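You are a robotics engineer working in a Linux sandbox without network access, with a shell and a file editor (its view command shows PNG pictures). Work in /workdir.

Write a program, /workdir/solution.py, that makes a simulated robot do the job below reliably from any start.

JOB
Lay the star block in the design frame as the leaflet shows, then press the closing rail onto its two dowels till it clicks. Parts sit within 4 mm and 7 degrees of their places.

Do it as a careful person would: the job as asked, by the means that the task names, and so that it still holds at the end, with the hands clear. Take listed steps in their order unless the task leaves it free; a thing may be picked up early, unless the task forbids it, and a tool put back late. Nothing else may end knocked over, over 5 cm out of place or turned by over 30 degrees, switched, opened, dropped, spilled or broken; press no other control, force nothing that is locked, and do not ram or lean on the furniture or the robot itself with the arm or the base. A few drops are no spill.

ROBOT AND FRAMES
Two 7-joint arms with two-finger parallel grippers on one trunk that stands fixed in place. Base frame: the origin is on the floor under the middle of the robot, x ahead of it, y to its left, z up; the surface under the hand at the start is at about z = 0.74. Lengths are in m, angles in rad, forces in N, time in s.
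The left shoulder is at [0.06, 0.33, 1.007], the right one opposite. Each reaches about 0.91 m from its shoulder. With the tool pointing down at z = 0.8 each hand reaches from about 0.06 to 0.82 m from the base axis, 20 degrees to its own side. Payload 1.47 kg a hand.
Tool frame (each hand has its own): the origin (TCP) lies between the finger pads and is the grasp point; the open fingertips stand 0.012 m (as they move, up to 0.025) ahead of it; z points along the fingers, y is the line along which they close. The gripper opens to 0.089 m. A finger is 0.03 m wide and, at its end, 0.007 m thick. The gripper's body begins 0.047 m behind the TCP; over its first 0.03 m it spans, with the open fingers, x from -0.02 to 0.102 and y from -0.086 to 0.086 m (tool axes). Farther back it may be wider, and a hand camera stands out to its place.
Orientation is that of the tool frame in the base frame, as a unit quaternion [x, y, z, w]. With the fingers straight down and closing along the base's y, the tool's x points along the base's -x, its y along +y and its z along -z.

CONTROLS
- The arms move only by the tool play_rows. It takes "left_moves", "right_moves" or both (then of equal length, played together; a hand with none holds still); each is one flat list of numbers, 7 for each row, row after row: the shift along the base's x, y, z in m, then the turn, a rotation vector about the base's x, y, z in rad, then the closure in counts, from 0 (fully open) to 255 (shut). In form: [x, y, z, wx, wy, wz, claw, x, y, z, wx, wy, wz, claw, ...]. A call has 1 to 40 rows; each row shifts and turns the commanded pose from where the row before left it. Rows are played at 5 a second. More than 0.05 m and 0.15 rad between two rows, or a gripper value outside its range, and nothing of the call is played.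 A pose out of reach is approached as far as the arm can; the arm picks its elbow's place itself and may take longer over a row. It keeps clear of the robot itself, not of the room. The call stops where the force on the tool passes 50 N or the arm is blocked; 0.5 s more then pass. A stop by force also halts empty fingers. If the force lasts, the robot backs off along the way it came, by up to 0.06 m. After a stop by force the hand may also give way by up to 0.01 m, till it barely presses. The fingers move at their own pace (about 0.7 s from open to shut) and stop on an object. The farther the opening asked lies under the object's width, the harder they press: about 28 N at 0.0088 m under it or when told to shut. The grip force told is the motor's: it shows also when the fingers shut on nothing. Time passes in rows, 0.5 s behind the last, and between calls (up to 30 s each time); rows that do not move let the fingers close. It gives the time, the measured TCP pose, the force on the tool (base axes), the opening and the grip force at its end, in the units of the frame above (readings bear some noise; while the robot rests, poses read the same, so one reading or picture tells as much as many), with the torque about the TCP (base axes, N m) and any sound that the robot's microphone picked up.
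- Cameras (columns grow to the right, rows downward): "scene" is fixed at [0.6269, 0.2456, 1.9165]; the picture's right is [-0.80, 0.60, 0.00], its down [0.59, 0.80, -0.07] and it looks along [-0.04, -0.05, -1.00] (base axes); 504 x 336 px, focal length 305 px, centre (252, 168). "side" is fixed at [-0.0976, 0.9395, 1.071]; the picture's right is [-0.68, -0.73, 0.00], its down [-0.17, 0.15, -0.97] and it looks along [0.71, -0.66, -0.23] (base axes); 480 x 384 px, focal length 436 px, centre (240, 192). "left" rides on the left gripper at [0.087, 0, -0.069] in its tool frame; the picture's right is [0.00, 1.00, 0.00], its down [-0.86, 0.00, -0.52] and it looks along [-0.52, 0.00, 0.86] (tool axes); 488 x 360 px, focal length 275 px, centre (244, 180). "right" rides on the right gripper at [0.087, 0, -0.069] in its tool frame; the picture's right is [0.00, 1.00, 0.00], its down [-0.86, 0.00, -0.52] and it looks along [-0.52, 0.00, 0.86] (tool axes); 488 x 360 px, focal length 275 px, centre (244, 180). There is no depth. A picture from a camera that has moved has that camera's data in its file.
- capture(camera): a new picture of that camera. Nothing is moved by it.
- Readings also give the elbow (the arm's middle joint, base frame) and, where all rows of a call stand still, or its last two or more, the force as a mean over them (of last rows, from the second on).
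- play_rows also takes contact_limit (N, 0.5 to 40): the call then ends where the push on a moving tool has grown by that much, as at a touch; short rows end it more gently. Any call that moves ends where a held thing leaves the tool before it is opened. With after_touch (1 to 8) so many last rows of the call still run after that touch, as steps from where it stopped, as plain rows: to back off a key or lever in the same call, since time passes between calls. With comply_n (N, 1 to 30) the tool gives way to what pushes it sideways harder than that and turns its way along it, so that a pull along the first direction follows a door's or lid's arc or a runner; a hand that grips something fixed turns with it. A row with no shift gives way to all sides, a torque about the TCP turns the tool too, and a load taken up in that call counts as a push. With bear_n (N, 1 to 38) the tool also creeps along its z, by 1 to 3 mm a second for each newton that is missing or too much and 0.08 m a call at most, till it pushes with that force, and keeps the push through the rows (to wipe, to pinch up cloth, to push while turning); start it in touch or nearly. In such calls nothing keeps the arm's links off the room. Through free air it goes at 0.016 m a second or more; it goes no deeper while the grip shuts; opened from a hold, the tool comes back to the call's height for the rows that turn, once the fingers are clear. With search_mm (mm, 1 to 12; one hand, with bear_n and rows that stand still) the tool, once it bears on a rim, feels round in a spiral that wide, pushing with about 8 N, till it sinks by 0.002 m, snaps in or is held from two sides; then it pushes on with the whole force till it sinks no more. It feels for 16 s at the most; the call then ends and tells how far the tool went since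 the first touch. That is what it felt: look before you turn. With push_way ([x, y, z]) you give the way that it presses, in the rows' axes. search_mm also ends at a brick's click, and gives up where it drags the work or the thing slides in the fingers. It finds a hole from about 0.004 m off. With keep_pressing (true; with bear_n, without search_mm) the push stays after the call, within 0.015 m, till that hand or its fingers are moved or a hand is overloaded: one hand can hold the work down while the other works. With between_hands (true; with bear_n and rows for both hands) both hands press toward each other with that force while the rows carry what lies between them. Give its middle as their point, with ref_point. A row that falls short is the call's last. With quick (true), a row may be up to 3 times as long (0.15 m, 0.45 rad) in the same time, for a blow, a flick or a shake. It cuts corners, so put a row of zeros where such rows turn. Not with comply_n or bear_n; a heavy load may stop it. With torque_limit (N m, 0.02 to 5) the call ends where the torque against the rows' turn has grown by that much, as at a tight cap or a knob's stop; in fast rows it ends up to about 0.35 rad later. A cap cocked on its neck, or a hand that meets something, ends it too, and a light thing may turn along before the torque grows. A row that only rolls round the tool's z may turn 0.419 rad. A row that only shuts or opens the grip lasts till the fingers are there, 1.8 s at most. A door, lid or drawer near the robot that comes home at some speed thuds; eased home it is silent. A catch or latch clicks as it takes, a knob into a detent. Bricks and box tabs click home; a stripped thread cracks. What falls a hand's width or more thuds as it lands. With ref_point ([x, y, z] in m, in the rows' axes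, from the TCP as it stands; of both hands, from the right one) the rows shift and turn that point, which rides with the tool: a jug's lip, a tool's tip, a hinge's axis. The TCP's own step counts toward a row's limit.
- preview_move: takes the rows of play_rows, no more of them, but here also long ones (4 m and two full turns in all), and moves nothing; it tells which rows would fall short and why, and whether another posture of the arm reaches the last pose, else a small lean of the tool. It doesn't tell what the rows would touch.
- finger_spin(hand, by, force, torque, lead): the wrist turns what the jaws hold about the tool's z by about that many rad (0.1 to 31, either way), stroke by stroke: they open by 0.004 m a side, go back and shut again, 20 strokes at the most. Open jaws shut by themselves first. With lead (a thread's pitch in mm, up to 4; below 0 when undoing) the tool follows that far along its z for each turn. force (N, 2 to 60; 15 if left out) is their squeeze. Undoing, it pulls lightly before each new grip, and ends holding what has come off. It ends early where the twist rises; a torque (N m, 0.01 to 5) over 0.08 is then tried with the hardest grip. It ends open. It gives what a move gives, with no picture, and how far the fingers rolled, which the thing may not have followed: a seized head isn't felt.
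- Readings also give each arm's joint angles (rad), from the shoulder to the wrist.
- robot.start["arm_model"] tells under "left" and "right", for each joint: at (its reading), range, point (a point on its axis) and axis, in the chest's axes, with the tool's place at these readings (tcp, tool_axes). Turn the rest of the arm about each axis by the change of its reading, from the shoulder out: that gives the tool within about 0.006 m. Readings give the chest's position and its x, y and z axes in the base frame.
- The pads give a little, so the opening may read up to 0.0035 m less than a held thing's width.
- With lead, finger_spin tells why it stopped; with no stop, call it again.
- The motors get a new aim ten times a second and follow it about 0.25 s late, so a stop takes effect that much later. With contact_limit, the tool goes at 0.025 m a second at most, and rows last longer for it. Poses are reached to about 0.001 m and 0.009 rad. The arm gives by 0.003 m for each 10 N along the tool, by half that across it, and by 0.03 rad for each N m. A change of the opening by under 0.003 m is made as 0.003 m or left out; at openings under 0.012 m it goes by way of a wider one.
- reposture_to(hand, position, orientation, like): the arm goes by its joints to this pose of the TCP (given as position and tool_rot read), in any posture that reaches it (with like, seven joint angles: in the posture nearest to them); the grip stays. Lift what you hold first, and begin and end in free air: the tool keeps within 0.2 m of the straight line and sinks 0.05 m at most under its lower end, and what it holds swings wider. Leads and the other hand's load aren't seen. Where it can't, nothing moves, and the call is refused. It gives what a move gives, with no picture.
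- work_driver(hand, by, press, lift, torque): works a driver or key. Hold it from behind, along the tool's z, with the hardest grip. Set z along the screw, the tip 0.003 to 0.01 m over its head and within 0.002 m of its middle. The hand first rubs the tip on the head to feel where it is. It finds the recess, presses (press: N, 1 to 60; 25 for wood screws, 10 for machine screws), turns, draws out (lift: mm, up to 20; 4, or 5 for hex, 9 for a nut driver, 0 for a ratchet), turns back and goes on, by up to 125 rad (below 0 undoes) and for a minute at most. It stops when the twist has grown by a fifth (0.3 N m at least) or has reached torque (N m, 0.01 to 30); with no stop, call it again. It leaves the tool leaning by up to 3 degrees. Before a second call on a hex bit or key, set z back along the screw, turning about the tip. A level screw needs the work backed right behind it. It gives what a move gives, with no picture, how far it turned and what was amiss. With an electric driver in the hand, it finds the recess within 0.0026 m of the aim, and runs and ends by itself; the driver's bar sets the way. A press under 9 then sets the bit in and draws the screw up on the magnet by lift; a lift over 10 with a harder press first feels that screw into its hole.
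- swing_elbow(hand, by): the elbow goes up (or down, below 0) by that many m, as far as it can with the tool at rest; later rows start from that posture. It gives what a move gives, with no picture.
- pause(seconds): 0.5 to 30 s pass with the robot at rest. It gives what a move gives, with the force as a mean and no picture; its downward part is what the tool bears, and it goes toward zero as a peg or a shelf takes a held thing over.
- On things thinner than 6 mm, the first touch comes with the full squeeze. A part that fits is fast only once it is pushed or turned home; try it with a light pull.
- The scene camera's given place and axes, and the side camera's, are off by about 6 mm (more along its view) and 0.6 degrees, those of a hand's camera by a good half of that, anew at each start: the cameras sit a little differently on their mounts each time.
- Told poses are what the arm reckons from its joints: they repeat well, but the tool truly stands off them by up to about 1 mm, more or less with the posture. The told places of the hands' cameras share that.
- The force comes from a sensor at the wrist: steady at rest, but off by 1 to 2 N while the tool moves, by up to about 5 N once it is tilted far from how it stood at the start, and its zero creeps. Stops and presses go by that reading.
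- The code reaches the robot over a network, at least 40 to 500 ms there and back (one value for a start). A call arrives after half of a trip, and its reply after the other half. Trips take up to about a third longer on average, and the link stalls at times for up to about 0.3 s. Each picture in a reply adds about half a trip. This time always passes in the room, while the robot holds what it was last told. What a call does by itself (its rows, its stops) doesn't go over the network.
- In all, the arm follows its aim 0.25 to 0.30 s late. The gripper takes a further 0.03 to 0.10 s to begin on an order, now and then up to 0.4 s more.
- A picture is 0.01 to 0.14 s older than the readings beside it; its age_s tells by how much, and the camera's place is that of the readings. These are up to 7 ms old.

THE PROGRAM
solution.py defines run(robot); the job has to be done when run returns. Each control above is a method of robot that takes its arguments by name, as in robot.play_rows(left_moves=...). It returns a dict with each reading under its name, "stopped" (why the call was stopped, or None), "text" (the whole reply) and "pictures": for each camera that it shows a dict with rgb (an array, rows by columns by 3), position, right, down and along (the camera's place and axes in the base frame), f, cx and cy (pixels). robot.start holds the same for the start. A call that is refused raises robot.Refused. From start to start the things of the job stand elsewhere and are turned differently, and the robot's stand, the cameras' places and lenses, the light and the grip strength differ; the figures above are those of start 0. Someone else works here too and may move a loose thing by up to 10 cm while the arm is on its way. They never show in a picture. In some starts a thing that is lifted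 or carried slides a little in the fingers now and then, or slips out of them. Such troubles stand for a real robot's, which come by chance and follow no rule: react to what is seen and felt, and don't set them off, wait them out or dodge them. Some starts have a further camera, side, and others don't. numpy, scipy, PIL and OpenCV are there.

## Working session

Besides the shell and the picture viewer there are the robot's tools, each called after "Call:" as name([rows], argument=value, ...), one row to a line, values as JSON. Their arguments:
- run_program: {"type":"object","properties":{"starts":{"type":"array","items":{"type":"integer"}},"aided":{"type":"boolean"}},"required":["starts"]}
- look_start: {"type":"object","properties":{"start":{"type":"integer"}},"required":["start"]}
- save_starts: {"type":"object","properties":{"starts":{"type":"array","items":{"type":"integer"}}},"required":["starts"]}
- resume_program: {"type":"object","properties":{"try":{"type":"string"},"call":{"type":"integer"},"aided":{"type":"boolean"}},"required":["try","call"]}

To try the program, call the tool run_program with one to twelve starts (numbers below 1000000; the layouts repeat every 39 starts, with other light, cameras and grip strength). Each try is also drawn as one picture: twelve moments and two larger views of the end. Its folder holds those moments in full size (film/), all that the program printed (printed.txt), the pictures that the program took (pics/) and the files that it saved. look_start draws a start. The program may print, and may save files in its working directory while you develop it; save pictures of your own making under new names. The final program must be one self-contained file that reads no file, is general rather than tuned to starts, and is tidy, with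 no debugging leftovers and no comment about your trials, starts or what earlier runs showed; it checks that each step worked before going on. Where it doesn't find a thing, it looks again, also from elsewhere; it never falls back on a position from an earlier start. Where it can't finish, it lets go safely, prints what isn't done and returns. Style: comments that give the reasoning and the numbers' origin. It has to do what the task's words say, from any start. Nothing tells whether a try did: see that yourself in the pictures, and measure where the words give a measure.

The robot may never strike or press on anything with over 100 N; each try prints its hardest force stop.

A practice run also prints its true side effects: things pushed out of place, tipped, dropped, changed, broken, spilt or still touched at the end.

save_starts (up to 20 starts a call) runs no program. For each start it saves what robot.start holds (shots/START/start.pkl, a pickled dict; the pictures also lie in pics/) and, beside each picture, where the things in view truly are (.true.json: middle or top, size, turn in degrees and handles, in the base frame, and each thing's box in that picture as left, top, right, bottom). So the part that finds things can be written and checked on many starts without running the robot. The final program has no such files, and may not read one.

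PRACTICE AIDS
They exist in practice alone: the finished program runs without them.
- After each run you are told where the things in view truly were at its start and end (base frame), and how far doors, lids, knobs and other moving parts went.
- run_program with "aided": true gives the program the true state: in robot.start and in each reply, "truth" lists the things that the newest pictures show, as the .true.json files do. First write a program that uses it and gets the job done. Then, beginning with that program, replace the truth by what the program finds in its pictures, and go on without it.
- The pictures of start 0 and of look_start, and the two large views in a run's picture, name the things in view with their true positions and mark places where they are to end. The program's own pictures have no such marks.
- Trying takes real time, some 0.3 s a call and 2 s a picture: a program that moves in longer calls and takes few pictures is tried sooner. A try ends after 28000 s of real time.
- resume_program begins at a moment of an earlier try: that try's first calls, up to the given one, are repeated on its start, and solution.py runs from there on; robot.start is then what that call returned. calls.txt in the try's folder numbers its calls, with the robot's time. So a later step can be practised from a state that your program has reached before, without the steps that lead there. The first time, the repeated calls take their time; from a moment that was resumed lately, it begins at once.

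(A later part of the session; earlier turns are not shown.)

```bash
cd /workdir; cat src/a_head.py src/b_shapes.py src/c_vision.py
```

```text
import contextlib
import itertools

import cv2
import numpy as np
from scipy.optimize import least_squares
from scipy.spatial.transform import Rotation

MM, DEG = 1e-3, np.pi / 180
UP = np.array([0.0, 0.0, 1.0])
TABLE_Z = 0.74


# ---------------------------------------------------------------- geometry

def wrap(angle):
    return (angle + np.pi) % (2 * np.pi) - np.pi


def unit(v):
    return v / np.linalg.norm(v)


def rot(vector):
    return cv2.Rodrigues(np.array(vector, float))[0]


def rot_z(angle):
    return rot([0, 0, angle])


def rotvec(matrix):
    return Rotation.from_matrix(matrix).as_rotvec()


class Pose:
    """A rigid placing: pose(points) maps points, pose * other chains two."""

    def __init__(self, p=(0, 0, 0), R=None):
        self.p = np.array(p, float)
        self.R = np.eye(3) if R is None else R

    def __call__(self, points):
        return np.asarray(points) @ self.R.T + self.p

    def __mul__(self, other):
        return Pose(self(other.p), self.R @ other.R)

    def inv(self):
        return Pose(-self.R.T @ self.p, self.R.T)

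    def shifted(self, by):
        return Pose(self.p + by, self.R)

    def raised(self, by):
        return self.shifted(by * UP)

    def backed(self, by):
        """A tool pose drawn back along its fingers."""
        return self.shifted(-by * self.R[:, 2])

    def near(self, other, shift, turn):
        return np.linalg.norm(self.p - other.p) < shift and np.linalg.norm(rotvec(self.R @ other.R.T)) < turn

    @property
    def yaw(self):
        """Heading of the x axis once the z axis is swung upright (or straight down)."""
        R, sign = self.R, np.sign(self.R[2, 2])
        return np.arctan2(R[1, 0] - sign * R[0, 1], R[0, 0] + sign * R[1, 1])

    @property
    def tilt(self):
        return np.arccos(min(1.0, abs(self.R[2, 2])))


def flat(x, y, z, yaw):
    return Pose([x, y, z], rot_z(yaw))


# The hand camera in the tool frame, as given: its axes are right, down and along,
# and it looks 31 degrees back toward the fingers.
CAMERA_PITCH = np.arctan2(0.5157, 0.8568)
CAMERA = Pose([0.087, 0, -0.069], rot([0, -CAMERA_PITCH, 0]) @ rot_z(np.pi / 2))


# ---------------------------------------------------------------- the kit

def rect(x0, x1, y0, y1):
    return np.array([[x0, y0], [x1, y0], [x1, y1], [x0, y1]], float)


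def disc(radius, x=0.0, y=0.0, sides=16):
    """A polygon whose sides touch the circle."""
    a = np.arange(sides) * 2 * np.pi / sides
    return [x, y] + radius / np.cos(np.pi / sides) * np.c_[np.cos(a), np.sin(a)]


def outward(polygon):
    """Unit normals of the sides of an anticlockwise polygon."""
    e = np.roll(polygon, -1, 0) - polygon
    return np.c_[e[:, 1], -e[:, 0]] / np.linalg.norm(e, axis=1)[:, None]


def beyond(polygon, points):
    """How far points lie outside a convex polygon's nearest side (below 0: inside)."""
    n = outward(polygon)
    return (points @ n.T - (n * polygon).sum(1)).max(-1)


def at_height(points, z):
    return np.c_[points, np.full(len(points), z)]


class Prism:
    """A convex polygon drawn out from z0 to z1, kept as half spaces."""

    def __init__(self, polygon, z0, z1):
        self.polygon, self.z0, self.z1 = polygon, z0, z1
        n = outward(polygon)
        self.normals = np.r_[at_height(n, 0), [UP, -UP]]
        self.offsets = np.r_[(n * polygon).sum(1), z1, -z0]
        self.corners = np.r_[at_height(polygon, z0), at_height(polygon, z1)]

    def distance(self, points):
        return (points @ self.normals.T - self.offsets).max(-1)

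    def hides(self, points, eye, margin):
        """Which sight lines from the points to the eye pass through the grown prism."""
        gap = points @ self.normals.T - self.offsets - margin
        rate = (eye - points) @ self.normals.T
        t = -gap / np.where(np.abs(rate) < 1e-12, 1e-12, rate)
        return np.where(rate < 0, t, 0).max(1).clip(0) < np.where(rate >= 0, t, 1).min(1).clip(None, 1)


class Shape:
    """Prisms, with sample points along the edges that a camera may see.

    The first prism is the body; its top face has the thing's colour. Each
    sample has a point, a direction, its side face's normal, and `rise`: the
    height from it to that face's other edge (0 for a printed line).
    """

    def __init__(self, prisms, symmetry=1, spacing=3 * MM, lines=()):
        self.prisms, self.symmetry = prisms, symmetry
        self.outline, self.top = prisms[0].polygon, prisms[0].z1
        self.radius = np.linalg.norm(self.outline, axis=1).max()
        self.pivot = 0.75 * prisms[-1].z1 * UP   # where the fingers hold it
        rows = []
        for index, prism in enumerate(prisms):
            height = prism.z1 - prism.z0
            for a, b, n in zip(prism.polygon, np.roll(prism.polygon, -1, 0), outward(prism.polygon)):
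                for z, rise in ((prism.z1, -height), (prism.z0, height)):
                    for xy in self.along(a, b, spacing):
                        probe = np.r_[xy + n * MM, z + np.sign(rise) * MM]
                        if all(other.distance(probe) > 0 for other in prisms):   # no joint
                            rows.append([*xy, z, *unit(b - a), 0, *n, 0, rise, index])
        for a, b in np.array(lines).reshape(-1, 2, 2):
            rows += [[*xy, self.top, *unit(b - a), 0, 0, 0, 0, 0, -1] for xy in self.along(a, b, spacing)]
        rows = np.array(rows)
        self.points, self.directions, self.normals = rows[:, 0:3], rows[:, 3:6], rows[:, 6:9]
        self.rise, self.on_body = rows[:, 9], rows[:, 10] == 0
        grid = np.mgrid[-self.radius:self.radius:spacing, -self.radius:self.radius:spacing].reshape(2, -1).T
        self.face = at_height(grid[beyond(self.outline, grid) < -2.5 * MM], self.top)
        # Points just inside its outline, and just outside.
        self.hem, self.beside = ((self.points + by * MM * self.normals)[self.on_body & (self.rise < 0)]
                                 for by in (-1.5, 3))

    def hides(self, points, eye, margin):
        return np.any([prism.hides(points, eye, margin) for prism in self.prisms], 0)

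    def distance(self, points):
        return np.min([prism.distance(points) for prism in self.prisms], 0)

    def turns(self, pose):
        """The poses in which the shape looks the same."""
        return [pose * flat(0, 0, 0, 2 * np.pi * k / self.symmetry) for k in range(self.symmetry)]

    def turned_like(self, pose, other):
        return min(self.turns(pose), key=lambda turn: abs(wrap(turn.yaw - other.yaw)))

    @staticmethod
    def along(a, b, spacing):
        """Points along a side that stay clear of its corners."""
        count = min(int(np.linalg.norm(b - a) / spacing) - 1, 30)
        shares = np.arange(1, count + 1) / (count + 1) if count > 0 else np.array([0.5])
        return a + shares[:, None] * (b - a)


# Sizes of the kit, measured from close pictures of it. A patch's origin is
# under its knob, which stands at the square's middle or the triangle's incentre.
PATCH_THICK, KNOB_TOP, KNOB_RADIUS = 6 * MM, 22 * MM, 6.7 * MM
KNOB = Prism(disc(KNOB_RADIUS), PATCH_THICK, KNOB_TOP)
# The knob's top is a button: four dark holes in a ring of plain wood.
BUTTON_HOLES, BUTTON_RING = rect(-1.4 * MM, 1.4 * MM, -1.4 * MM, 1.4 * MM), disc(3.5 * MM, sides=8)
HALF, LEG = 31.1 * MM, 61.3 * MM
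INRADIUS = LEG * (1 - 0.5 ** 0.5)
SQUARE = Shape([Prism(rect(-HALF, HALF, -HALF, HALF), 0, PATCH_THICK), KNOB], 4)
TRIANGLE = Shape([Prism(np.array([[0, 0], [LEG, 0], [0, LEG]]) - INRADIUS, 0, PATCH_THICK), KNOB])
RAIL_HALF, RAIL_WIDTH, RAIL_HEIGHT = 115.8 * MM, 19.7 * MM, 15.8 * MM
RAIL, TIPPED_RAIL = (Shape([Prism(rect(-RAIL_HALF, RAIL_HALF, -width / 2, width / 2), 0, height)], 2)
                     for width, height in ((RAIL_WIDTH, RAIL_HEIGHT), (RAIL_HEIGHT, RAIL_WIDTH)))

BOARD_THICK = 8 * MM   # of the two boards that the parts lie on and around

# The frame's origin is the middle of its floor; x points away from the open side.
CELL, INNER, OUTER = 63.6 * MM, 96.1 * MM, 115.8 * MM
FLOOR_HEIGHT, WALL_HEIGHT = 19 * MM, 8 * MM
DOWEL_X, DOWEL_Y, DOWEL_RADIUS, DOWEL_HEIGHT = -105.7 * MM, 85 * MM, 4 * MM, 12 * MM
FLOOR_Z = TABLE_Z + FLOOR_HEIGHT
DOWEL_TOPS = np.array([[DOWEL_X, y, DOWEL_HEIGHT] for y in (DOWEL_Y, -DOWEL_Y)])
WALLS = [rect(INNER, OUTER, -OUTER, OUTER), rect(-95.7 * MM, INNER, INNER, OUTER),
         rect(-95.7 * MM, INNER, -OUTER, -INNER)]
FRAME = Shape(
    [Prism(rect(-95.7 * MM, INNER, -INNER, INNER), -0.5 * MM, 0),
     Prism(rect(-OUTER, OUTER, -OUTER, OUTER), -FLOOR_HEIGHT, -0.2 * MM)]
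    + [Prism(wall, 0, WALL_HEIGHT) for wall in WALLS]
    + [Prism(disc(DOWEL_RADIUS, DOWEL_X, y, 12), 0, DOWEL_HEIGHT) for y in (DOWEL_Y, -DOWEL_Y)],
    spacing=5 * MM,
    lines=[np.array([[-INNER, s], [INNER, s]])[:, ::k] for s in (CELL / 2, -CELL / 2) for k in (1, -1)])

# The leaflet leans back on a wedge. Its origin is the middle of its foot, with x into it;
# the wedge is a prism along y, so LEAFLET_AXES stands it on the table.
LEAFLET_HALF, LEAFLET_DEPTH, LEAFLET_HEIGHT = 0.21, 0.193, 0.265
LEAFLET_SLOPE = np.arctan2(LEAFLET_HEIGHT, LEAFLET_DEPTH)
LEAFLET = Shape([Prism(np.array([[0, 0], [LEAFLET_DEPTH, 0], [LEAFLET_DEPTH, LEAFLET_HEIGHT]]),
                       -LEAFLET_HALF, LEAFLET_HALF)], spacing=0.05)
LEAFLET_AXES = Pose(R=rot([np.pi / 2, 0, 0]))

SHAPES = {"blue": SQUARE, "yellow": SQUARE, "red": TRIANGLE, "white": TRIANGLE,
          "rail": RAIL, "frame": FRAME}


def star_block():
    """The leaflet's steps in their order, as (kind, pose in the frame): far row, middle row, near row.

    Cells count from -1 to 1, away from the open side and to the left. A split cell is
    given by the corner that holds its red triangle's right angle; the white one is opposite.
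    """
    red_corners = {(1, 0): (-1, -1), (0, 1): (1, -1), (0, -1): (-1, 1), (-1, 0): (1, 1)}
    slots = []
    for row in (1, 0, -1):
        for column in (1, -1, 0):   # the middle one last: it then has the whole row's slack
            x, y = row * CELL, column * CELL
            if (row, column) not in red_corners:
                slots.append(("blue" if row else "yellow", flat(x, y, 0, 0)))
                continue
            red = np.array(red_corners[row, column])
            for kind, corner in sorted((("red", red), ("white", -red)), key=lambda half: -half[1][0]):
                knob = [x, y] + corner * (HALF - INRADIUS)
                slots.append((kind, flat(*knob, 0, np.arctan2(-corner[1], -corner[0]) - np.pi / 4)))
    return slots


SLOTS = star_block()
RAIL_PLACE = flat(DOWEL_X, 0, 0, np.pi / 2)


def gaps(polygon, other, shifts):
    """The gap between two convex polygons, for each shift of the first (below 0: overlap)."""
    def widest(a, b, by):
        n = outward(a)
        return ((b @ n.T).min(0) - (n * a).sum(1) + by @ n.T).max(1)
    return np.maximum(widest(other, polygon, shifts), widest(polygon, other, -shifts))


def footprint(shape, pose):
    return pose(at_height(shape.outline, 0))[:, :2]


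# ---------------------------------------------------------------- pictures

def ramp(x, zero, one):
    return np.clip((x - zero) / (one - zero), 0, 1)


def band(x, low, high, soft):
    return ramp(x, low - soft, low + soft) * ramp(x, high + soft, high - soft)


# Likeness (0 to 1) of a pixel to each material, from its warmth (log R/B),
# greenness (log G over the mean of R and B) and log brightness, all taken
# relative to the table top, which cancels the camera's cast and exposure.
# The limits lie midway between materials; white is nearest to the grey felt.
COLOURS = {
    "blue": lambda w, g, b: ramp(w, -0.39, -0.52),
    "yellow": lambda w, g, b: ramp(w, 0.40, 0.65) * ramp(g, 0.04, 0.14),
    "red": lambda w, g, b: ramp(g, -0.085, -0.15),
    "white": lambda w, g, b: (ramp(w + 0.1 * b, -0.35, -0.30) * ramp(w, -0.07, -0.15)
                              * band(g, -0.08, 0.0, 0.02) * ramp(b, -1.0, -0.8)),
    "rail": lambda w, g, b: band(w, 0.10, 0.55, 0.03) * band(g, -0.03, 0.12, 0.015),
    "knob": lambda w, g, b: band(w, 0.075, 0.55, 0.04) * band(g, -0.03, 0.12, 0.015),
    "frame": lambda w, g, b: ramp(w, 0.0, 0.08) * band(g, -0.12, -0.025, 0.015) * ramp(b, -0.2, -0.35),
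    "table": lambda w, g, b: band(w, -0.08, 0.07, 0.02) * band(g, -0.035, 0.035, 0.01) * ramp(b, -0.6, -0.4),
}


def fingertip(opening):
    """The tips ride on 55 mm links: 25 mm ahead of the TCP at 18 mm opening, 12 mm at full."""
    return np.sqrt(0.055 ** 2 - (opening / 2 - 0.009) ** 2) - 0.030


def finger_prisms(opening):
    """Each finger's end, its thicker root and its linkage, in the tool frame."""
    prisms = []
    for side in (1, -1):
        for back, thick, half in ((0, 7 * MM, 15 * MM), (19 * MM, 12 * MM, 16 * MM), (48 * MM, 26 * MM, 19 * MM)):
            y0, y1 = sorted((side * opening / 2, side * (opening / 2 + thick)))
            prisms.append(Prism(rect(-half, half, y0, y1), -0.07, fingertip(opening) - back))
    return prisms


class View:
    """One picture of a hand camera, with the camera's and the tool's pose."""

    def __init__(self, picture, tool, mount, opening, table_colour):
        self.rgb = picture["rgb"].astype(np.float32)
        self.f = picture["f"]
        self.centre = np.array([picture["cx"], picture["cy"]]) - 0.5   # in array indices
        u, _, vt = np.linalg.svd(np.array([picture[k] for k in ("right", "down", "along")]).T)
        self.told = Pose(picture["position"], u @ vt)
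        self.tool, self.opening, self.camera = tool, opening, self.told * mount
        self.clear = np.ones(self.rgb.shape[:2], np.float32)   # 0 on the fingers
        for prism in finger_prisms(opening):
            self.blank(self.clear, self.tool(prism.corners))
        self.clear = cv2.erode(self.clear, np.ones((9, 9)))
        log = np.log(cv2.GaussianBlur(self.rgb, (0, 0), 0.8) + 4)
        tone = np.dstack([log[..., 0] - log[..., 2], log[..., 1] - log[..., ::2].mean(2), log.mean(2)])
        self.table_colour = self.find_table_colour(tone, table_colour)
        self.tone = tone - self.table_colour
        self.maps = {}

    def find_table_colour(self, tone, known):
        """At first the commonest colour of the picture's brighter half; later only what is close to that."""
        pixels = tone[::3, ::3][self.clear[::3, ::3] > 0]
        if known is None:
            pixels = pixels[pixels[:, 2] > np.median(pixels[:, 2])]
            known = max(pixels[::40], key=lambda p: (np.abs(pixels[:, :2] - p[:2]) < [0.03, 0.015]).all(1).sum())
        for _ in range(2):
            like = pixels[(np.abs(pixels - known) < [0.05, 0.025, 0.6]).all(1)]
            if len(like) > 600:
                known = np.r_[np.median(like[:, :2], 0), np.percentile(like[:, 2], 60)]
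        return known

    def project(self, points):
        q = (points - self.camera.p) @ self.camera.R
        return self.centre + self.f * q[..., :2] / np.maximum(q[..., 2:], 1e-3)

    def at_level(self, pose, z):
        """A pose moved along its line of sight to this height."""
        sight = pose.p - self.camera.p
< truncated lines 351-486 >
... ** 2)
            self.support = np.average(sharp, weights=edges.weights)
        if shape is not FRAME and min(len(edges.points), rim.on_body.sum()) >= 8:
            agree = np.abs(rim.colour_ends(kind, 7.0)[0]) < 1.8 + 0.6 * MM * view.pixels_per_metre(pose.p)
            self.outline = agree.mean()
            if kind == "rail":   # where it abuts other wood, only contrast shows its end
                ends = [values[np.abs(samples.points[:, 0]) > RAIL_HALF - MM]
                        for samples, values in ((rim, agree), (edges, sharp))]
                self.mark = max(end.sum() / max(len(end), 4) for end in ends)
            else:
                self.mark = view.likeness("knob", pose(at_height(disc(3 * MM), KNOB_TOP)), others)
        self.score = self.support + self.outline


def fit(view, kind, guess, spread, others=(), reach=8 * MM, axes=np.eye(3), coloured=True, shape=None):
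    """Moves a shape from a guess, up to about reach off, until its edges lie on the picture's.

    spread says how far it may well lie from the guess: three shifts (mm) and
    three turns (degrees) along the axes. Colour draws it near, contrast places it.
    """
    shape, pose = shape or SHAPES[kind], guess
    stiffness = np.kron(np.eye(2), axes.T) / (np.array(spread) * np.repeat([MM, DEG], 3))[:, None]
    stiffness = stiffness.T @ stiffness
    stages = [(reach * share, coloured and kind != "frame") for share in (1, 1, 0.8, 0.6, 0.4)]
    for stage_reach, by_colour in stages + [(MM, False), (0.0, False)]:
        edges = Edges(view, shape, pose, others, by_colour)
        if len(edges.points) < 8:
            continue
        pixels = max(3.0 if by_colour else 2.0, stage_reach * view.pixels_per_metre(pose.p))
        offsets, found = edges.colour_ends(kind, pixels) if by_colour else edges.contrast_peaks(pixels)
        if KNOB in shape.prisms:
            offsets, found = edges.add_button(pose, offsets, found)
        scale = 0.3 * pixels   # errors beyond this count less and less
        for _ in range(3):
            points, pivot = pose(edges.points), pose(shape.pivot)
            errors, slope = edges.errors(points, offsets)
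            weights = found * edges.weights / (1 + (errors / scale) ** 2) / (1.5 * scale) ** 2
            J = np.c_[slope, np.cross(points - pivot, slope)]
            off = np.r_[pivot - guess(shape.pivot), rotvec(pose.R @ guess.R.T)]
            step = -np.linalg.solve(J.T @ (J * weights[:, None]) + stiffness, J.T @ (weights * errors) + stiffness @ off)
            R = rot(step[3:]) @ pose.R
            pose = Pose(pivot + step[:3] - R @ shape.pivot, R)
    return Fit(view, kind, shape, pose, others)


def best_fit(view, kind, guesses, *details, **options):
    """Tries guesses in turn until the picture bears one out well."""
    fits = []
    for guess in guesses:
        fits.append(fit(view, kind, guess, *details, **options))
        if fits[-1].support > 0.8 and (kind == "frame" or fits[-1].outline > 0.8):
            break
    return max(fits, key=lambda f: f.score)


def ring(radius):
    """No offset, then six level offsets all round."""
    return np.r_[np.zeros((1, 3)), at_height(disc(radius, sides=6), 0)]


def fit_frame(view, guess, others=(), depths=(0,)):
    """The frame's edges run side by side, so a fit must start within 3 mm; depths (mm) shift it along the view."""
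    guesses = [guess.shifted(d + depth * MM * view.camera.R[:, 2]) for d in ring(5 * MM) for depth in depths]
    return best_fit(view, "frame", guesses, (4, 4, 4, 0.4, 0.4, 2), others, 3 * MM)


def fit_loose(view, kind, guess, others=()):
    """A loose thing lies flat, or leans on a board's edge; then one corner of a triangle is like another."""
    if kind == "rail":
        # Its roll hardly shows, and the closing pads undo what there is of it.
        # Its shadow on the table has much the same colour, so contrast alone gets a try too.
        fits = [fit(view, kind, guess, (30, 30, 4, 0.1, 3, 30), others, reach, guess.R, coloured, shape)
                for shape in (RAIL, TIPPED_RAIL) for reach, coloured in ((8 * MM, True), (3 * MM, False))]
        # It lies on its side only after a fall. The wrong one of the two shapes fits only at a wrong depth.
        return max(fits, key=lambda f: f.score - 0.1 * (f in fits[2:]) - 0.02 * abs(f.pose.p[2] - guess.p[2]) / MM)
    guesses = [guess] + [Pose(guess.p, rot(turn) @ guess.R) for turn in ring(15 * DEG)[1:]]
    if SHAPES[kind] is TRIANGLE:
        guesses += [guess * flat(0, 0, 0, turn) for turn in (135 * DEG, -135 * DEG)]
    return best_fit(view, kind, guesses, (30, 30, 4, 10, 10, 30), others)


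def fit_held(view, kind, guess):
    """The flat pads fix a held thing across them, but it may slide and turn between them."""
    across, upright = view.tool.R[:, 1], guess.R[:, 2]
    options = {"reach": 6 * MM, "axes": np.c_[unit(np.cross(across, upright)), across, upright]}
    if kind == "rail":
        shape = TIPPED_RAIL if is_tipped(view.opening) else RAIL
        return fit(view, kind, guess, (5, 0.5, 1.5, 0.5, 3, 0.5), shape=shape, **options)
    # The fingers hide too much of a patch to tell a small tilt, so a tilt has to fit clearly better.
    level = fit(view, kind, guess, (3, 0.5, 2, 0.3, 0.3, 8), **options)
    pivot = SHAPES[kind].pivot
    turns = [rot(axis * 18 * DEG) @ guess.R for axis in (0 * UP, upright, -upright, across, -across)]
    turned = best_fit(view, kind, [Pose(guess(pivot) - R @ pivot, R) for R in turns], (3, 0.5, 2, 1, 6, 8), **options)
    return turned if turned.score > level.score + 0.2 else level


def is_tipped(opening):
    """Whether fingers at this opening hold a rail that lay on its side."""
    return opening < (RAIL_WIDTH + RAIL_HEIGHT) / 2


def shows_holes(rail):
    """Whether a rail lies upside down: its blind holes, 9 mm wide, are then dark spots on top."""
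    for middle in (DOWEL_Y, -DOWEL_Y):
        line = rail.pose(np.array([[middle + step * MM, 0, RAIL_HEIGHT] for step in range(-12, 13)]))
        light = rail.view.sample(rail.view.tone, rail.view.project(line))[:, 2]
        if rail.view.sees(line).all() and min(light[0], light[-1]) - light.min() > 0.5:
            return True
    return False


def camera_mount(fits):
    """The camera's true pose on its told one: that under which all views agree on the frame.

    Gives it with the frame's pose and the worst disagreement that is left.
    """
    def errors(x):
        mount, frame, gaps = Pose(x[:3], rot(x[3:6])), flat(*x[6:]), []
        for f in fits:
            points = f.points[np.linspace(0, len(f.points) - 1, 20).astype(int)]
            seen = f.view.told * mount * f.view.camera.inv() * f.pose
            gaps += list((seen(points) - frame(points)).ravel() / (3 * MM))
        # The mount is off by about 4 mm, more along its view, and 0.4 degrees; the table's height is given.
        return np.r_[gaps, x[:3] / MM / [4, 4, 7], x[3:6] / (0.4 * DEG), (x[8] - FLOOR_Z) / (1.5 * MM)]

    first = fits[0].pose
    result = least_squares(errors, np.r_[np.zeros(6), first.p, first.yaw], x_scale=MM)
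    return Pose(result.x[:3], rot(result.x[3:6])), flat(*result.x[6:]), 3 * MM * np.abs(result.fun[:-7]).max()


# ---------------------------------------------------------------- searching the table

PIXEL = 2 * MM   # of the top-down maps


def square_grid(half):
    steps = np.arange(-int(half / PIXEL), int(half / PIXEL) + 1) * PIXEL
    return np.dstack(np.meshgrid(steps, steps, indexing="ij"))


def matches(view, kind, middle, half, template, radius, yaws):
    """Lays a colour's map on the level plane through middle and gives the best places in it.

    template(points) gives where the colour is and where it is not, about a place.
    """
    xy = square_grid(half) + middle[:2]
    image = view.colour(kind, view.project(at_height(xy.reshape(-1, 2), middle[2])).reshape(xy.shape)) / 2
    if image.clip(0).sum() < 25:
        return []
    scores = []
    for yaw in yaws:
        inside, around = template(square_grid(radius) @ rot_z(yaw)[:2, :2])
        kernel = (inside / inside.sum() - around / around.sum()).astype(np.float32)
        scores.append(cv2.filter2D(image, -1, kernel))
    best, which = np.max(scores, 0), np.argmax(scores, 0)
    peaks = np.argwhere((best > 0.3) & (best == cv2.dilate(best, np.ones((21, 21)))))
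    peaks = sorted(map(tuple, peaks), key=lambda ij: -best[ij])
    return [flat(*xy[ij], middle[2], yaws[which[ij]]) for ij in peaks]


ATTITUDES = np.array([rot(tilt * axis) @ rot_z(yaw) for tilt in np.array([14, 28, 42]) * DEG
                      for axis in at_height(disc(1, sides=12), 0) for yaw in np.arange(0, 360, 8) * DEG])


def fallen_patches(view, kind, frame):
    """Guesses for a patch that has fallen onto others: for each knob over the frame with that colour
    about it, the attitudes that best put the colour inside the outline and the wood on the knob."""
    shape, middle = SHAPES[kind], (PATCH_THICK + KNOB_TOP) / 2 * UP
    knob = np.r_[at_height(disc(5 * MM, sides=8), PATCH_THICK), at_height(disc(5 * MM, sides=8), KNOB_TOP)]
    grid = square_grid(OUTER)
    points = frame(at_height(grid.reshape(-1, 2), 0) + middle).reshape(*grid.shape[:2], 3)
    wood = cv2.GaussianBlur(view.colour("knob", view.project(points)), (0, 0), 2)
    places = []
    for point in points[(wood > 0.1) & (wood == cv2.dilate(wood, np.ones((7, 7))))]:
        if view.colour(kind, view.project(point + at_height(disc(0.012), -0.008))).mean() < -0.2:
            continue
        for anchor in (view.at_level(Pose(point), point[2] + height).p for height in (0.006, 0.02)):
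            inside, outside, on_knob = (
                view.colour(colour, view.project(anchor + (samples - middle) @ ATTITUDES.transpose(0, 2, 1))).mean(1)
                for colour, samples in ((kind, shape.hem[::2]), (kind, shape.beside[::2]), ("knob", knob)))
            best = ATTITUDES[np.argmax(inside - outside + on_knob / 2)]
            places.append(Pose(anchor - best @ middle, best))
    return places


def fallen_rails(view, places, frame):
    """Further guesses for a rail that may lie on the knobs, or slope from the frame down to the table."""
    return [view.at_level(place, FLOOR_Z + height) * Pose(R=rot([0, slope, 0]))
            for place in places[:2] if np.abs(frame.inv()(place.p)[:2]).max() < OUTER + RAIL_HALF / 2
            for height, slope in ((KNOB_TOP, 0), (0, 10 * DEG), (0, -10 * DEG))]


def plausible(found):
    """Outline, colour and, on a patch, the wooden knob must all be there: the quilt has none."""
    lies = found.pose.tilt < 50 * DEG and -0.01 < found.pose.p[2] - TABLE_Z < 0.05
    pure = found.colour > (0.9 if found.kind == "rail" else 0.75)   # a board's rim is of the same wood
    return lies and pure and found.share > 0.45 and found.score > 1.4 and found.mark > 0.5


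def find_things(view, kind, middle, half, frame, others=()):
    """All things of a kind that lie within half (m) of middle in this view, the clearest first."""
    shape = SHAPES[kind]

    def template(points):
        out = beyond(shape.outline, points)
        return ramp(out, 0, -2 * MM), band(out, 3 * MM, 9 * MM, MM)

    def resting(top):
        """The pose under a top face; over the frame, the same sight line ends higher."""
        higher = view.at_level(top, top.p[2] + FLOOR_HEIGHT)
        return (higher if np.abs(frame.inv()(higher.p)[:2]).max() < OUTER else top).raised(-shape.top)

    level = np.r_[middle[:2], TABLE_Z + BOARD_THICK / 2 + shape.top]
    yaws = np.arange(0, 360 / shape.symmetry, 3 if shape is RAIL else 10) * DEG
    places = [place for place in map(resting, matches(view, kind, level, half, template, shape.radius + 0.012, yaws))
              if view.likeness(kind, place(shape.face)) > 0.55 and view.sees(place(shape.face), others).mean() > 0.45]
    fits = [fit_loose(view, kind, place, others) for place in places[:8]]
    if shape is not RAIL or not any(map(plausible, fits)):
        fallen = fallen_rails(view, places, frame) if shape is RAIL else fallen_patches(view, kind, frame)
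        fits += [fit_loose(view, kind, place, others) for place in fallen]
    things = []
    for found in sorted(filter(plausible, fits), key=lambda f: -f.score - f.colour):
        if all(np.linalg.norm(found.pose.p - t.pose.p) > 0.6 * shape.radius for t in things):
            things.append(found)
    return things


def find_frame(view, middle, half, known, contents):
    """The frame is a brown ring; the side with the two pale dowels is the open one.

    Once it is known, it is taken to face about as before, since contents(pose) may hide its marks.
    """
    def template(points):
        out = np.abs(points).max(-1)
        return band(out, INNER, OUTER, MM), band(out, 0.08, 0.09, MM) + band(out, 0.124, 0.134, MM)

    top = np.r_[middle[:2], FLOOR_Z + WALL_HEIGHT / 2]
    for place in matches(view, "frame", top, half, template, 0.19, np.arange(0, 90, 2) * DEG)[:1]:
        guess = flat(*place.p[:2], FLOOR_Z, place.yaw)
        turns = SQUARE.turns(guess) if known is None else [SQUARE.turned_like(guess, known)]
        fits = [fit_frame(view, turn, contents(turn)) for turn in turns]
        return max(fits, key=lambda f: f.support + 0.1 * view.likeness("knob", f.pose(DOWEL_TOPS)))
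    return None


def match_laid(view, laid, frame, reach=0.0):
    """Shifts the frame by up to reach to where the hems of the (kind, pose) things in it best show their colours.

    Gives that pose, and as a score about the number of things that match.
    """
    shifts = at_height(square_grid(reach).reshape(-1, 2), 0)
    scores = -np.linalg.norm(shifts, axis=1)
    for kind, pose in laid:
        scores += view.colour(kind, view.project(shifts[:, None] + (frame * pose)(SHAPES[kind].hem))).mean(1)
    return frame.shifted(shifts[scores.argmax()]), scores.max()


def find_leaflet(views, frame):
    """The leaflet's footprint behind the frame: white paper rises from its foot, and
    at its sides some view shows bare table just outside it, but none just inside."""
    def foot(inset):
        return at_height(np.c_[np.full(20, inset), np.linspace(-0.19, 0.19, 20)], 0)

    def sides(inset):
        return np.array([[x, s * (LEAFLET_HALF - inset), 0] for x in np.linspace(0.01, 0.12, 12) for s in (1, -1)])

    def shown(kind, points):
        return np.array([view.colour(kind, view.project(places[:, None] + points)) for view in views])

    step = 7 * MM
    places, best = frame(at_height(np.mgrid[0.08:0.36:step, -0.15:0.15:step].reshape(2, -1).T, -FLOOR_HEIGHT)), []
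    for yaw in frame.yaw + np.arange(-24, 25, 3) * DEG:
        turn = rot_z(yaw).T
        score = sum(sign * (shown("white", foot(sign * step) @ turn).sum((0, 2))
                            - shown("table", sides(sign * step) @ turn).max(0).sum(1)) for sign in (1, -1))
        best.append((score.max(), flat(*places[score.argmax()], yaw)))
    return max(best, key=lambda pair: pair[0])[1]
```

```bash
cd /workdir; sed -n 78,225p src/c_vision.py; cat src/d_arm.py src/e_plan.py
```

```text
        q = (points - self.camera.p) @ self.camera.R
        return self.centre + self.f * q[..., :2] / np.maximum(q[..., 2:], 1e-3)

    def at_level(self, pose, z):
        """A pose moved along its line of sight to this height."""
        sight = pose.p - self.camera.p
        return pose.shifted(sight / sight[2] * (z - pose.p[2]))

    def pixels_per_metre(self, point):
        return self.f / np.linalg.norm(point - self.camera.p)

    @staticmethod
    def sample(image, uv):
        """An image's values at pixels; 0 outside it."""
        values = cv2.remap(image, uv.reshape(len(uv), -1, 2).astype(np.float32), None, cv2.INTER_LINEAR)
        return values.reshape(uv.shape[:-1] + image.shape[2:])

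    def blank(self, image, corners):
        cv2.fillConvexPoly(image, cv2.convexHull(self.project(corners).round().astype(np.int32)), 0)

    def colour_map(self, kind):
        """From +1 (of that colour) to -1 (not); 0 counts neither way, as on the fingers."""
        if kind not in self.maps:
            likeness = COLOURS[kind](*self.tone.transpose(2, 0, 1))
            self.maps[kind] = np.ascontiguousarray((2 * likeness - 1) * self.clear, np.float32)
        return self.maps[kind]

    def colour(self, kind, uv):
        return self.sample(self.colour_map(kind), uv)

    def sees(self, points, others=()):
        """Which points are in the picture and not behind the fingers or the (shape, pose) others."""
        uv = self.project(points)
        seen = ((uv > 3) & (uv < np.array(self.rgb.shape[1::-1]) - 4)).all(1)
        seen[seen] = self.clear[tuple(uv[seen].round().astype(int).T[::-1])] > 0
        for shape, pose in others:
            back = pose.inv()
            seen[seen] = ~shape.hides(back(points[seen]), back(self.camera.p), 0.6 * MM)
        return seen

    def likeness(self, kind, points, others=()):
        """The mean likeness (0 to 1) to a colour of those points that show."""
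        values = self.colour(kind, self.project(points)) * self.sees(points, others)
        return 0.5 + values[values != 0].mean() / 2 if values.any() else 0.0


# ---------------------------------------------------------------- fitting shapes to edges

class Edges:
    """The samples of a shape that show in a view, and searches across them.

    For a search by colour these are the samples on the outline, otherwise all.
    A side face under 2.5 px wide blurs its two edges into one, which counts less.
    """

    def __init__(self, view, shape, pose, others, outline):
        eye = pose.inv()(view.camera.p)
        sight = eye - shape.points
        side = (sight * shape.normals).sum(1) / (sight ** 2).sum(1) * np.abs(shape.rise) * view.f
        if outline:
            chosen = np.where(side > 0, shape.rise > 0, shape.rise < 0)
        else:
            chosen = (shape.rise <= 0) | (side > 2.5)
        thin = (side > 0.6) & (side <= 2.5) & (not outline)
        chosen &= view.sees(pose(shape.points), others)
        chosen[chosen] = ~shape.hides(shape.points[chosen], eye, -0.3 * MM)
        self.view, self.weights = view, np.where(thin, 0.15, 1.0)[chosen]
        self.points = (shape.points + np.outer(thin * shape.rise / 2, UP))[chosen]
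        self.on_body, self.on_top, self.line = shape.on_body[chosen], shape.rise[chosen] < 0, shape.rise[chosen] == 0
        self.uv = view.project(pose(self.points))
        self.along = view.project(pose(self.points + 1.2 * MM * shape.directions[chosen])) - self.uv
        # An anticlockwise outline runs clockwise in the picture, so this points outward.
        self.across = self.along[:, ::-1] * [-1, 1] / (np.linalg.norm(self.along, axis=1)[:, None] + 1e-9)

    def strips(self, half):
        """Offsets of up to half px across each sample, and the pixels of a strip along them."""
        steps = np.arange(-int(2 * half), int(2 * half) + 1) / 2
        return steps, (self.uv[:, None, None] + self.across[:, None, None] * steps[:, None, None]
                       + self.along[:, None, None] * np.linspace(-1, 1, 5)[:, None])

    def colour_ends(self, kind, reach):
        """Offsets that leave the most of the colour inside; prints on the cloth don't upset this."""
        steps, grid = self.strips(reach)
        own, wood = self.view.colour(kind, grid).mean(2), self.view.colour("knob", grid).mean(2)
        profile = np.where(self.on_body[:, None], np.maximum(own, 0.35 * wood - 0.65), wood)
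        inside = np.cumsum(profile, 1) - 0.1 * np.abs(steps)
        return steps[inside.argmax(1)] + 0.25, np.ones(len(inside), bool)

    def contrast_peaks(self, reach):
        """Offsets of the nearest strong step, or dark line, and whether there is one."""
        steps, grid = self.strips(reach + 3)
        profile = self.view.sample(self.view.rgb, grid).mean(2)
        score = np.pad(np.linalg.norm(profile[:, 4:] - profile[:, :-4], axis=2), ((0, 0), (2, 2)))
        # A top face ends where its own colour is left, not at a neighbour's edge across a dark gap.
        unlike = np.linalg.norm(profile[self.on_top] - profile[self.on_top, :4].mean(1, keepdims=True), axis=2)
        score[self.on_top, 2:-2] = unlike[:, 4:] - unlike[:, :-4]
        light = profile[self.line].sum(2)
        score[self.line] = np.pad(np.minimum(light[:, 6:], light[:, :-6]) - light[:, 3:-3], ((0, 0), (3, 3)))
        peak = (score >= np.roll(score, 1, 1)) & (score > np.roll(score, -1, 1)) & (np.abs(steps) <= reach)
        best = (score * peak * np.exp(-0.5 * (steps / reach) ** 2)).argmax(1).clip(1, len(steps) - 2)
        k = np.arange(len(best))
        a, b, c = score[k, best - 1], score[k, best], score[k, best + 1]
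        # The parabola through three scores places the peak; 9 grey levels stand above the grain.
        return steps[best] + 0.25 * (a - c) / np.minimum(a - 2 * b + c, -1e-6), peak[k, best] & (b > 9)

    def add_button(self, pose, offsets, found):
        """The button's middle, where it shows within 4 mm, counts as two strong samples. It settles the tilt."""
        places = np.mgrid[-4:4.1:0.2, -4:4.1:0.2].reshape(2, -1).T * MM
        holes, wood = (self.view.sample(self.view.tone, self.view.project(
            pose(at_height(places, KNOB_TOP)[:, None] + at_height(marks, 0))))[..., 2]
            for marks in (BUTTON_HOLES, BUTTON_RING))
        darker = wood.min(1) - holes.mean(1)
        middle, seen = pose(KNOB_TOP * UP), pose(np.r_[places[darker.argmax()], KNOB_TOP])
        self.points, self.across = np.r_[self.points, [KNOB_TOP * UP] * 2], np.r_[self.across, np.eye(2)]
        self.uv, self.weights = np.r_[self.uv, [self.view.project(middle)] * 2], np.r_[self.weights, 10, 10]
        return np.r_[offsets, self.view.project(seen) - self.uv[-1]], np.r_[found, [darker.max() > 0.12] * 2]

    def errors(self, points, offsets):
        """Distances (px) of points from the edges at these offsets, and their gradients by the points."""
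        view = self.view
        q = (points - view.camera.p) @ view.camera.R
        slope = np.c_[self.across, -(self.across * q[:, :2]).sum(1) / q[:, 2]] * view.f / q[:, 2:]
        return ((view.project(points) - self.uv) * self.across).sum(1) - offsets, slope @ view.camera.R.T


class Fit:
    """A thing's pose in a picture, and how well the picture bears it out (each 0 to 1).

    share: how much of its top face shows; colour: of that face; support: edges that
    agree; outline: where its colour ends as it should; mark: its knob, or the rail's end.
    """

    def __init__(self, view, kind, shape, pose, others):
        self.view, self.kind, self.pose = view, kind, pose
        edges, rim = (Edges(view, shape, pose, others, outline) for outline in (False, True))
        self.points = edges.points
        self.share = view.sees(pose(shape.face), others).mean()
        self.colour = view.likeness(kind, pose(shape.face), [(shape, pose.shifted(-MM * pose.R[:, 2])), *others])
        self.support = self.outline = self.mark = 0.0
        if len(edges.points) >= 8:
            offsets, found = edges.contrast_peaks(2.0)
            sharp = found * np.exp(-0.5 * (offsets / 0.8) ** 2)
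            self.support = np.average(sharp, weights=edges.weights)
        if shape is not FRAME and min(len(edges.points), rim.on_body.sum()) >= 8:
            agree = np.abs(rim.colour_ends(kind, 7.0)[0]) < 1.8 + 0.6 * MM * view.pixels_per_metre(pose.p)
            self.outline = agree.mean()
            if kind == "rail":   # where it abuts other wood, only contrast shows its end
                ends = [values[np.abs(samples.points[:, 0]) > RAIL_HALF - MM]


# ---------------------------------------------------------------- the arms

class Setback(Exception):
    """A step did not go as planned; the job has to look again."""


FULL_OPENING = 0.0888
STRETCH_LIMIT = 0.642     # of 0.649 m from shoulder to wrist with a straight elbow
TWIST_LIMIT = 155 * DEG   # the last joint ends at 175 degrees
HOVER, CLOSE = 0.09, 0.03   # the hand looks from this far behind a grasp
STILL = [np.zeros(6)] * 2   # rows that let the arm catch up with its aim
REST_JOINTS = [-0.7, -0.35, 0.0, 2.1, 0.0, 1.35, 0.0]   # elbow up, wrist bent down; the same for both arms
CARRY_Z = FLOOR_Z + KNOB_TOP + 0.012   # a load's underside clears the laid knobs at this height
PLAY_TO_PICK, PLAY_TO_LEAVE = 16 * MM, 7 * MM   # the opening, over the width of what is gripped


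def grip_width(kind):
    return RAIL_WIDTH if kind == "rail" else 2 * KNOB_RADIUS


def tool_axes(heading, pitch=0.0):
    """Fingers down, with the camera toward heading; pitch leans the fingers that way."""
    return rot_z(heading) @ np.diag([1.0, -1.0, -1.0]) @ rot([0, pitch, 0])


class Arm:
    def __init__(self, robot, side):
        self.robot, self.side = robot, side
        self.sign = 1 if side == "left" else -1
        self.shoulder = np.add(robot.start["chest position"], robot.start["arm_model"][side]["point"][0])
        rest = np.array([0.33, 0.56 * self.sign, 1.05])   # high up, out of the other arm's way
        self.rest = Pose(rest, tool_axes(self.bearing(rest)))
        self.mount, self.table_colour = Pose(), None
        self.bias = None   # once calibrated: how much this arm reckons the frame off its common place
        self.closure, self.sounds = 0, []
        self.load = self.held = None   # the kind of thing in the fingers, and its pose in the tool frame
        self.origin = None             # where that thing lay
        self.shortfalls = 0            # since the arm was last parked
        self.read(robot.start)

    def listen(self, reply):
        self.sounds += [line for line in reply["text"].splitlines() if line.startswith("heard")]
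        return reply

    def read(self, reply):
        own = {key[len(self.side) + 1:]: value for key, value in reply.items() if key.startswith(self.side)}
        self.pose = Pose(own["position"], Rotation.from_quat(own["tool_rot"]).as_matrix())
        self.opening, self.force, self.joints = own["width"], np.array(own["ft_force"]), own["joint angles"]
        return self.listen(reply)

    def look(self):
        picture = self.listen(self.robot.capture(camera=self.side))["pictures"][self.side]
        view = View(picture, self.pose, self.mount, self.opening, self.table_colour)
        if self.table_colour is None:
            self.table_colour = view.table_colour
        return view

    def bearing(self, point):
        return np.arctan2(point[1] - self.shoulder[1], point[0] - self.shoulder[0])

    def twist(self, pose):
        """About the last joint's angle: 0 with the camera on the side away from the shoulder."""
        return wrap(pose.yaw - self.bearing(pose.p))

    def stretch(self, pose):
        """From shoulder to wrist. By the arm model, the wrist is 0.247 m behind the TCP and 0.076 m aside."""
        to_hand = pose.backed(0.247).p - self.shoulder
        along = to_hand @ pose.R[:, 2]
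        return np.hypot(along, np.sqrt(to_hand @ to_hand - along ** 2) - 0.076)

    def reaches(self, pose):
        return self.stretch(pose) < STRETCH_LIMIT and abs(self.twist(pose)) < TWIST_LIMIT

    def flipped(self):
        """Fingers that lean far outward may take the wrist through straight, which turns the last joint by half."""
        return self.joints[5] < 0

    def awkward(self):
        """The arm picks its own posture, and may drift to within 0.6 rad of a joint's end."""
        return self.flipped() or (np.abs(self.joints)[[0, 1, 2, 4]] > [2.45, 1.42, 2.45, 2.45]).any()

    def is_low(self):
        return self.pose.p[2] < CARRY_Z + 0.04

    def hovers_over(self, grip):
        return self.pose.near(grip.backed(HOVER), 0.03, 12 * DEG)

    def viewpoint(self, point, distance, twist=0.0, pitch=CAMERA_PITCH):
        """A tool pose that shows a point just above the picture's middle, or the nearest in reach."""
        R = tool_axes(self.bearing(point) + twist, pitch)
        pose = Pose(point - R @ CAMERA(distance * unit([0, -0.1, 1])), R)
        while self.stretch(pose) > STRETCH_LIMIT - 0.015:
            pose = pose.shifted(0.01 * unit((self.shoulder - pose.p) * [1, 1, 0]))
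        return pose

    def way(self, start, goal, step=0.045):
        """Poses a row apart (0.05 m and 0.15 rad at most), turning the way round that the last joint allows."""
        joint = 0 if self.flipped() else self.sign * self.joints[6]
        twist = joint + wrap(self.twist(start) - joint)
        turn = self.twist(goal) - twist + wrap(self.bearing(goal.p) - self.bearing(start.p))
        lean = rotvec(rot_z(-turn) @ goal.R @ start.R.T)
        rows = int(max(np.linalg.norm(goal.p - start.p) / step, np.hypot(turn, np.linalg.norm(lean)) / 0.14)) + 1
        return [Pose(start.p + t * (goal.p - start.p), rot_z(t * turn) @ rot(t * lean) @ start.R)
                for t in np.arange(rows + 1) / rows]

    def send(self, rows, **options):
        """Plays rows of shift and turn, and gives the reason for a stop, if there was one."""
        moves = [float(number) for row in rows[:40] for number in (*row, self.closure)]
        return self.read(self.robot.play_rows(**{self.side + "_moves": moves}, **options))["stopped"]

    def play(self, rows, **options):
        """Tells whether the rows ran to their end. Any stop but a touch that was asked for is a setback."""
        stopped = self.send(rows, **options)
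        if stopped and "as much as was asked" not in stopped:
            raise Setback(stopped)
        return not stopped

    def glide(self, goal, step=0.045, **options):
        way = self.way(self.pose, goal, step)
        rows = [(*(b.p - a.p), *rotvec(b.R @ a.R.T)) for a, b in zip(way, way[1:])]
        return self.play(rows + STILL, **options)

    def move(self, goal):
        """Through free air. A long way takes more than one call."""
        for _ in range(3):
            self.glide(goal)
            if self.pose.near(goal, 3 * MM, 2 * DEG):
                return
            if np.linalg.norm(self.force) > 8:   # the sensor's own error stays under that
                raise Setback(f"the {self.side} hand met something")
        self.shortfalls += 1
        raise Setback(f"the {self.side} hand fell short of its aim")

    def feel(self, goal, force, step=2 * MM):
        """Toward goal until something pushes back with force. The stop comes 0.25 s late, hence short rows."""
        return self.glide(goal, step, contact_limit=force)

    def set_opening(self, opening, now=False):
        """Takes effect with the next move, or now, with the arm at rest."""
        self.closure = round(255 * (1 - opening / FULL_OPENING))
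        if now:
            self.play(STILL)

    def holds(self):
        """The pads give a little, and a rail on its side is 4 mm narrower."""
        return self.load is not None and abs(self.opening - grip_width(self.load)) < 5 * MM

    def height_over(self, floor):
        """Of the load's underside."""
        return (floor.inv() * self.pose * self.held).p[2]

    def release(self):
        """Opens just enough to stay clear of the neighbours, and draws the fingers out lengthwise."""
        self.load = None
        self.set_opening(min(self.opening + PLAY_TO_LEAVE, FULL_OPENING), now=True)
        self.move(self.pose.backed(HOVER))

    def park(self):
        """The posture wanders from move to move, which costs reach; at rest it is put right."""
        if self.is_low():
            self.glide(self.pose.raised(HOVER))
        if not self.pose.near(self.rest, 0.02, 0.2):
            with contextlib.suppress(Setback):   # then the way by the joints below gets it there
                self.move(self.rest)
        if np.abs(np.subtract(self.joints, REST_JOINTS)).max() > 0.7:
            with contextlib.suppress(self.robot.Refused):   # with a load there may be no such way
                self.read(self.robot.reposture_to(hand=self.side, position=self.rest.p.tolist(), like=REST_JOINTS,
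                                                  orientation=Rotation.from_matrix(self.rest.R).as_quat().tolist()))
        self.shortfalls = 0


# ---------------------------------------------------------------- choosing a grasp

class Grasp:
    """Tool poses on a thing, with the fingertips' lowest edge at height over its underside.

    The fingers lean by pitch toward heading; the more they lean, the nearer to their lower
    corner they take it. With roll they come down leaning sideways (pick), until the lower
    finger stands on the table 2.5 mm beside the rail, and then roll that into line (hold).
    """

    def __init__(self, kind, cost, height, heading, pitch, ahead=0.0, roll=0.0):
        R, tip, place = tool_axes(0, pitch), fingertip(0.018), flat(0, 0, 0, heading) * flat(ahead, 0, 0, 0)
        touch, lowest = R @ [-0.012 * min(1, pitch / (40 * DEG)), 0, tip], R @ [-0.015, 0, tip]
        self.pick = self.hold = place * Pose([-touch[0], 0, height - lowest[2]], R)
        self.cost, self.roll, self.opening = cost, roll, grip_width(kind) + PLAY_TO_PICK
        if roll:
            self.opening -= 4 * MM   # or the upper finger would stand too high
            half, R = self.opening / 2, rot([roll, 0, 0]) @ R
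            tips = [0, np.sign(roll) * (half * np.cos(roll) - RAIL_WIDTH / 2 - 2.5 * MM), (half + 7 * MM) * abs(np.sin(roll))]
            self.pick = place * Pose(tips, R).backed(fingertip(self.opening))


def grasps(kind):
    """Upright fingers are best, but leaning them outward adds up to 0.18 m of reach."""
    pitches = np.array([15, 25, 35, 45, 55, 62]) * DEG
    if kind != "rail":
        return [Grasp(kind, pitch ** 2 + 2 * ramp(pitch, 45 * DEG, 62 * DEG), PATCH_THICK + 3.5 * MM, heading, pitch)
                for heading in np.arange(0, 360, 15) * DEG for pitch in (5 * DEG, *pitches)]
    # So far off its middle that the camera sees one end, and best above the patches beside its place.
    places = [(20 * abs(ahead - 0.04), heading, ahead)
              for heading in (0, np.pi) for ahead in (0.04, 0.065, 0.09, -0.09)]
    straight = [Grasp(kind, cost + 4 * pitch ** 2 + 100 * (8 * MM - height), height, heading, pitch, ahead)
                for cost, heading, ahead in places for pitch in (0, *pitches) for height in (8 * MM, 4 * MM)]
    # A far rail that lies crosswise is only reached with the fingers leaning sideways.
    rolled = [Grasp(kind, cost + 1.5 + 15 * roll ** 2, 4 * MM, heading, 0, ahead, side * roll)
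              for cost, heading, ahead in places for roll in np.arange(8, 31, 3) * DEG for side in (1, -1)]
    return straight + rolled


def box_points(xs, ys, zs):
    return np.array([[x, s * y, z] for x in xs for y in ys for z in zs for s in (1, -1)])


def hand_points(opening):
    """Points on the fingers, close enough together to meet a knob, and on the palm and the camera."""
    tip, inner = fingertip(opening), opening / 2
    return np.r_[box_points(np.linspace(-0.015, 0.015, 5), (inner, inner + 7 * MM), tip - np.array([0, 0.009, 0.018])),
                 box_points((-0.016, 0, 0.016), (inner + 12 * MM,), tip - np.array([0.02, 0.035])),
                 box_points((-0.02, 0.02), (0, 0.035, 0.07), (-0.047, -0.077)),
                 box_points((-0.045, 0.045), (0, 0.045), (-0.09, -0.15, -0.22)),
                 box_points((0.06, 0.105), (0, 0.04), (-0.047, -0.11))]


def crowding(points, obstacles):
    """A cost for coming within 8 mm of the (shape, pose) obstacles, and within 30 mm of the leaflet."""
    cost = 0.0
    for shape, pose in obstacles:
        local = pose.inv()(points)
        if shape is LEAFLET:   # it is placed to about 15 mm
            cost += (max(0.03 - shape.distance(local).min(), 0) / 0.012) ** 2
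        elif np.linalg.norm(local, axis=1).min() < shape.radius + 0.03:
            gap = shape.distance(local).min()
            cost += ramp(gap, 8 * MM, 0) ** 2 + 20 * ramp(gap, MM, -4 * MM)
    return cost


def strain(arm, grip, lift):
    """A cost for nearing the arm's limits at a tool pose, behind it and over it; infinite beyond them.

    Under a stretch of 0.2 m the elbow is folded flat.
    """
    stretches = [arm.stretch(pose) for pose in (grip, grip.backed(HOVER), grip.raised(lift))]
    twist = abs(arm.twist(grip))
    if max(stretches) > STRETCH_LIMIT - 0.003 or twist > TWIST_LIMIT - 12 * DEG:
        return np.inf
    return (0.5 * ramp(max(stretches), 0.58, STRETCH_LIMIT) ** 2 + 3 * ramp(min(stretches), 0.29, 0.17) ** 2
            + 0.4 * (twist / (120 * DEG)) ** 4)


class Plan:
    """One hand takes a thing, at the tool pose grip, and leaves it at goal, at the tool pose drop."""

    def __init__(self, cost, arm, thing, grasp, goal):
        self.cost, self.arm, self.thing, self.grasp, self.goal = cost, arm, thing, grasp, goal
        self.grip, self.drop = thing.pose * grasp.pick, goal * grasp.hold
        # Turning fingers that lean by more than 25 degrees swings the wrist through straight.
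        turn = abs(arm.twist(self.grip) - arm.twist(self.drop))
        self.cost += ramp(grasp.hold.tilt, 25 * DEG, 45 * DEG) * turn / (90 * DEG)


def choose_plan(arms, thing, goals, obstacles, failed):
    """The cheapest way for one hand to take a thing to one of the (cost, pose) goals, or None.

    failed lists tool poses at which something went wrong; others are preferred.
    """
    plans = []
    for arm, grasp in itertools.product(arms, grasps(thing.kind)):
        grip = thing.pose * grasp.pick
        cost = grasp.cost + strain(arm, grip, CARRY_Z - thing.pose.p[2])
        if cost < np.inf:
            cost += 0.15 * (not arm.hovers_over(grip))   # staying saves a second look
            plans += [Plan(cost + more + strain(arm, goal * grasp.hold, CARRY_Z - goal.p[2]), arm, thing, grasp, goal)
                      for more, goal in goals]
    best, limit = None, 25   # beyond that the hand would run into something
    for plan in sorted(plans, key=lambda plan: plan.cost):
        if plan.cost >= limit:
            break
        for tool, opening in ((plan.grip, plan.grasp.opening), (plan.drop, grip_width(thing.kind) + PLAY_TO_LEAVE)):
            points = hand_points(opening)
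            plan.cost += crowding(np.concatenate([tool.backed(back)(points) for back in (0, 0.012, CLOSE)]), obstacles)
            plan.cost += 0.7 * sum(tool.near(pose, 0.02, 35 * DEG) for pose in failed)
        if plan.cost < limit:
            best, limit = plan, plan.cost
    return best
```

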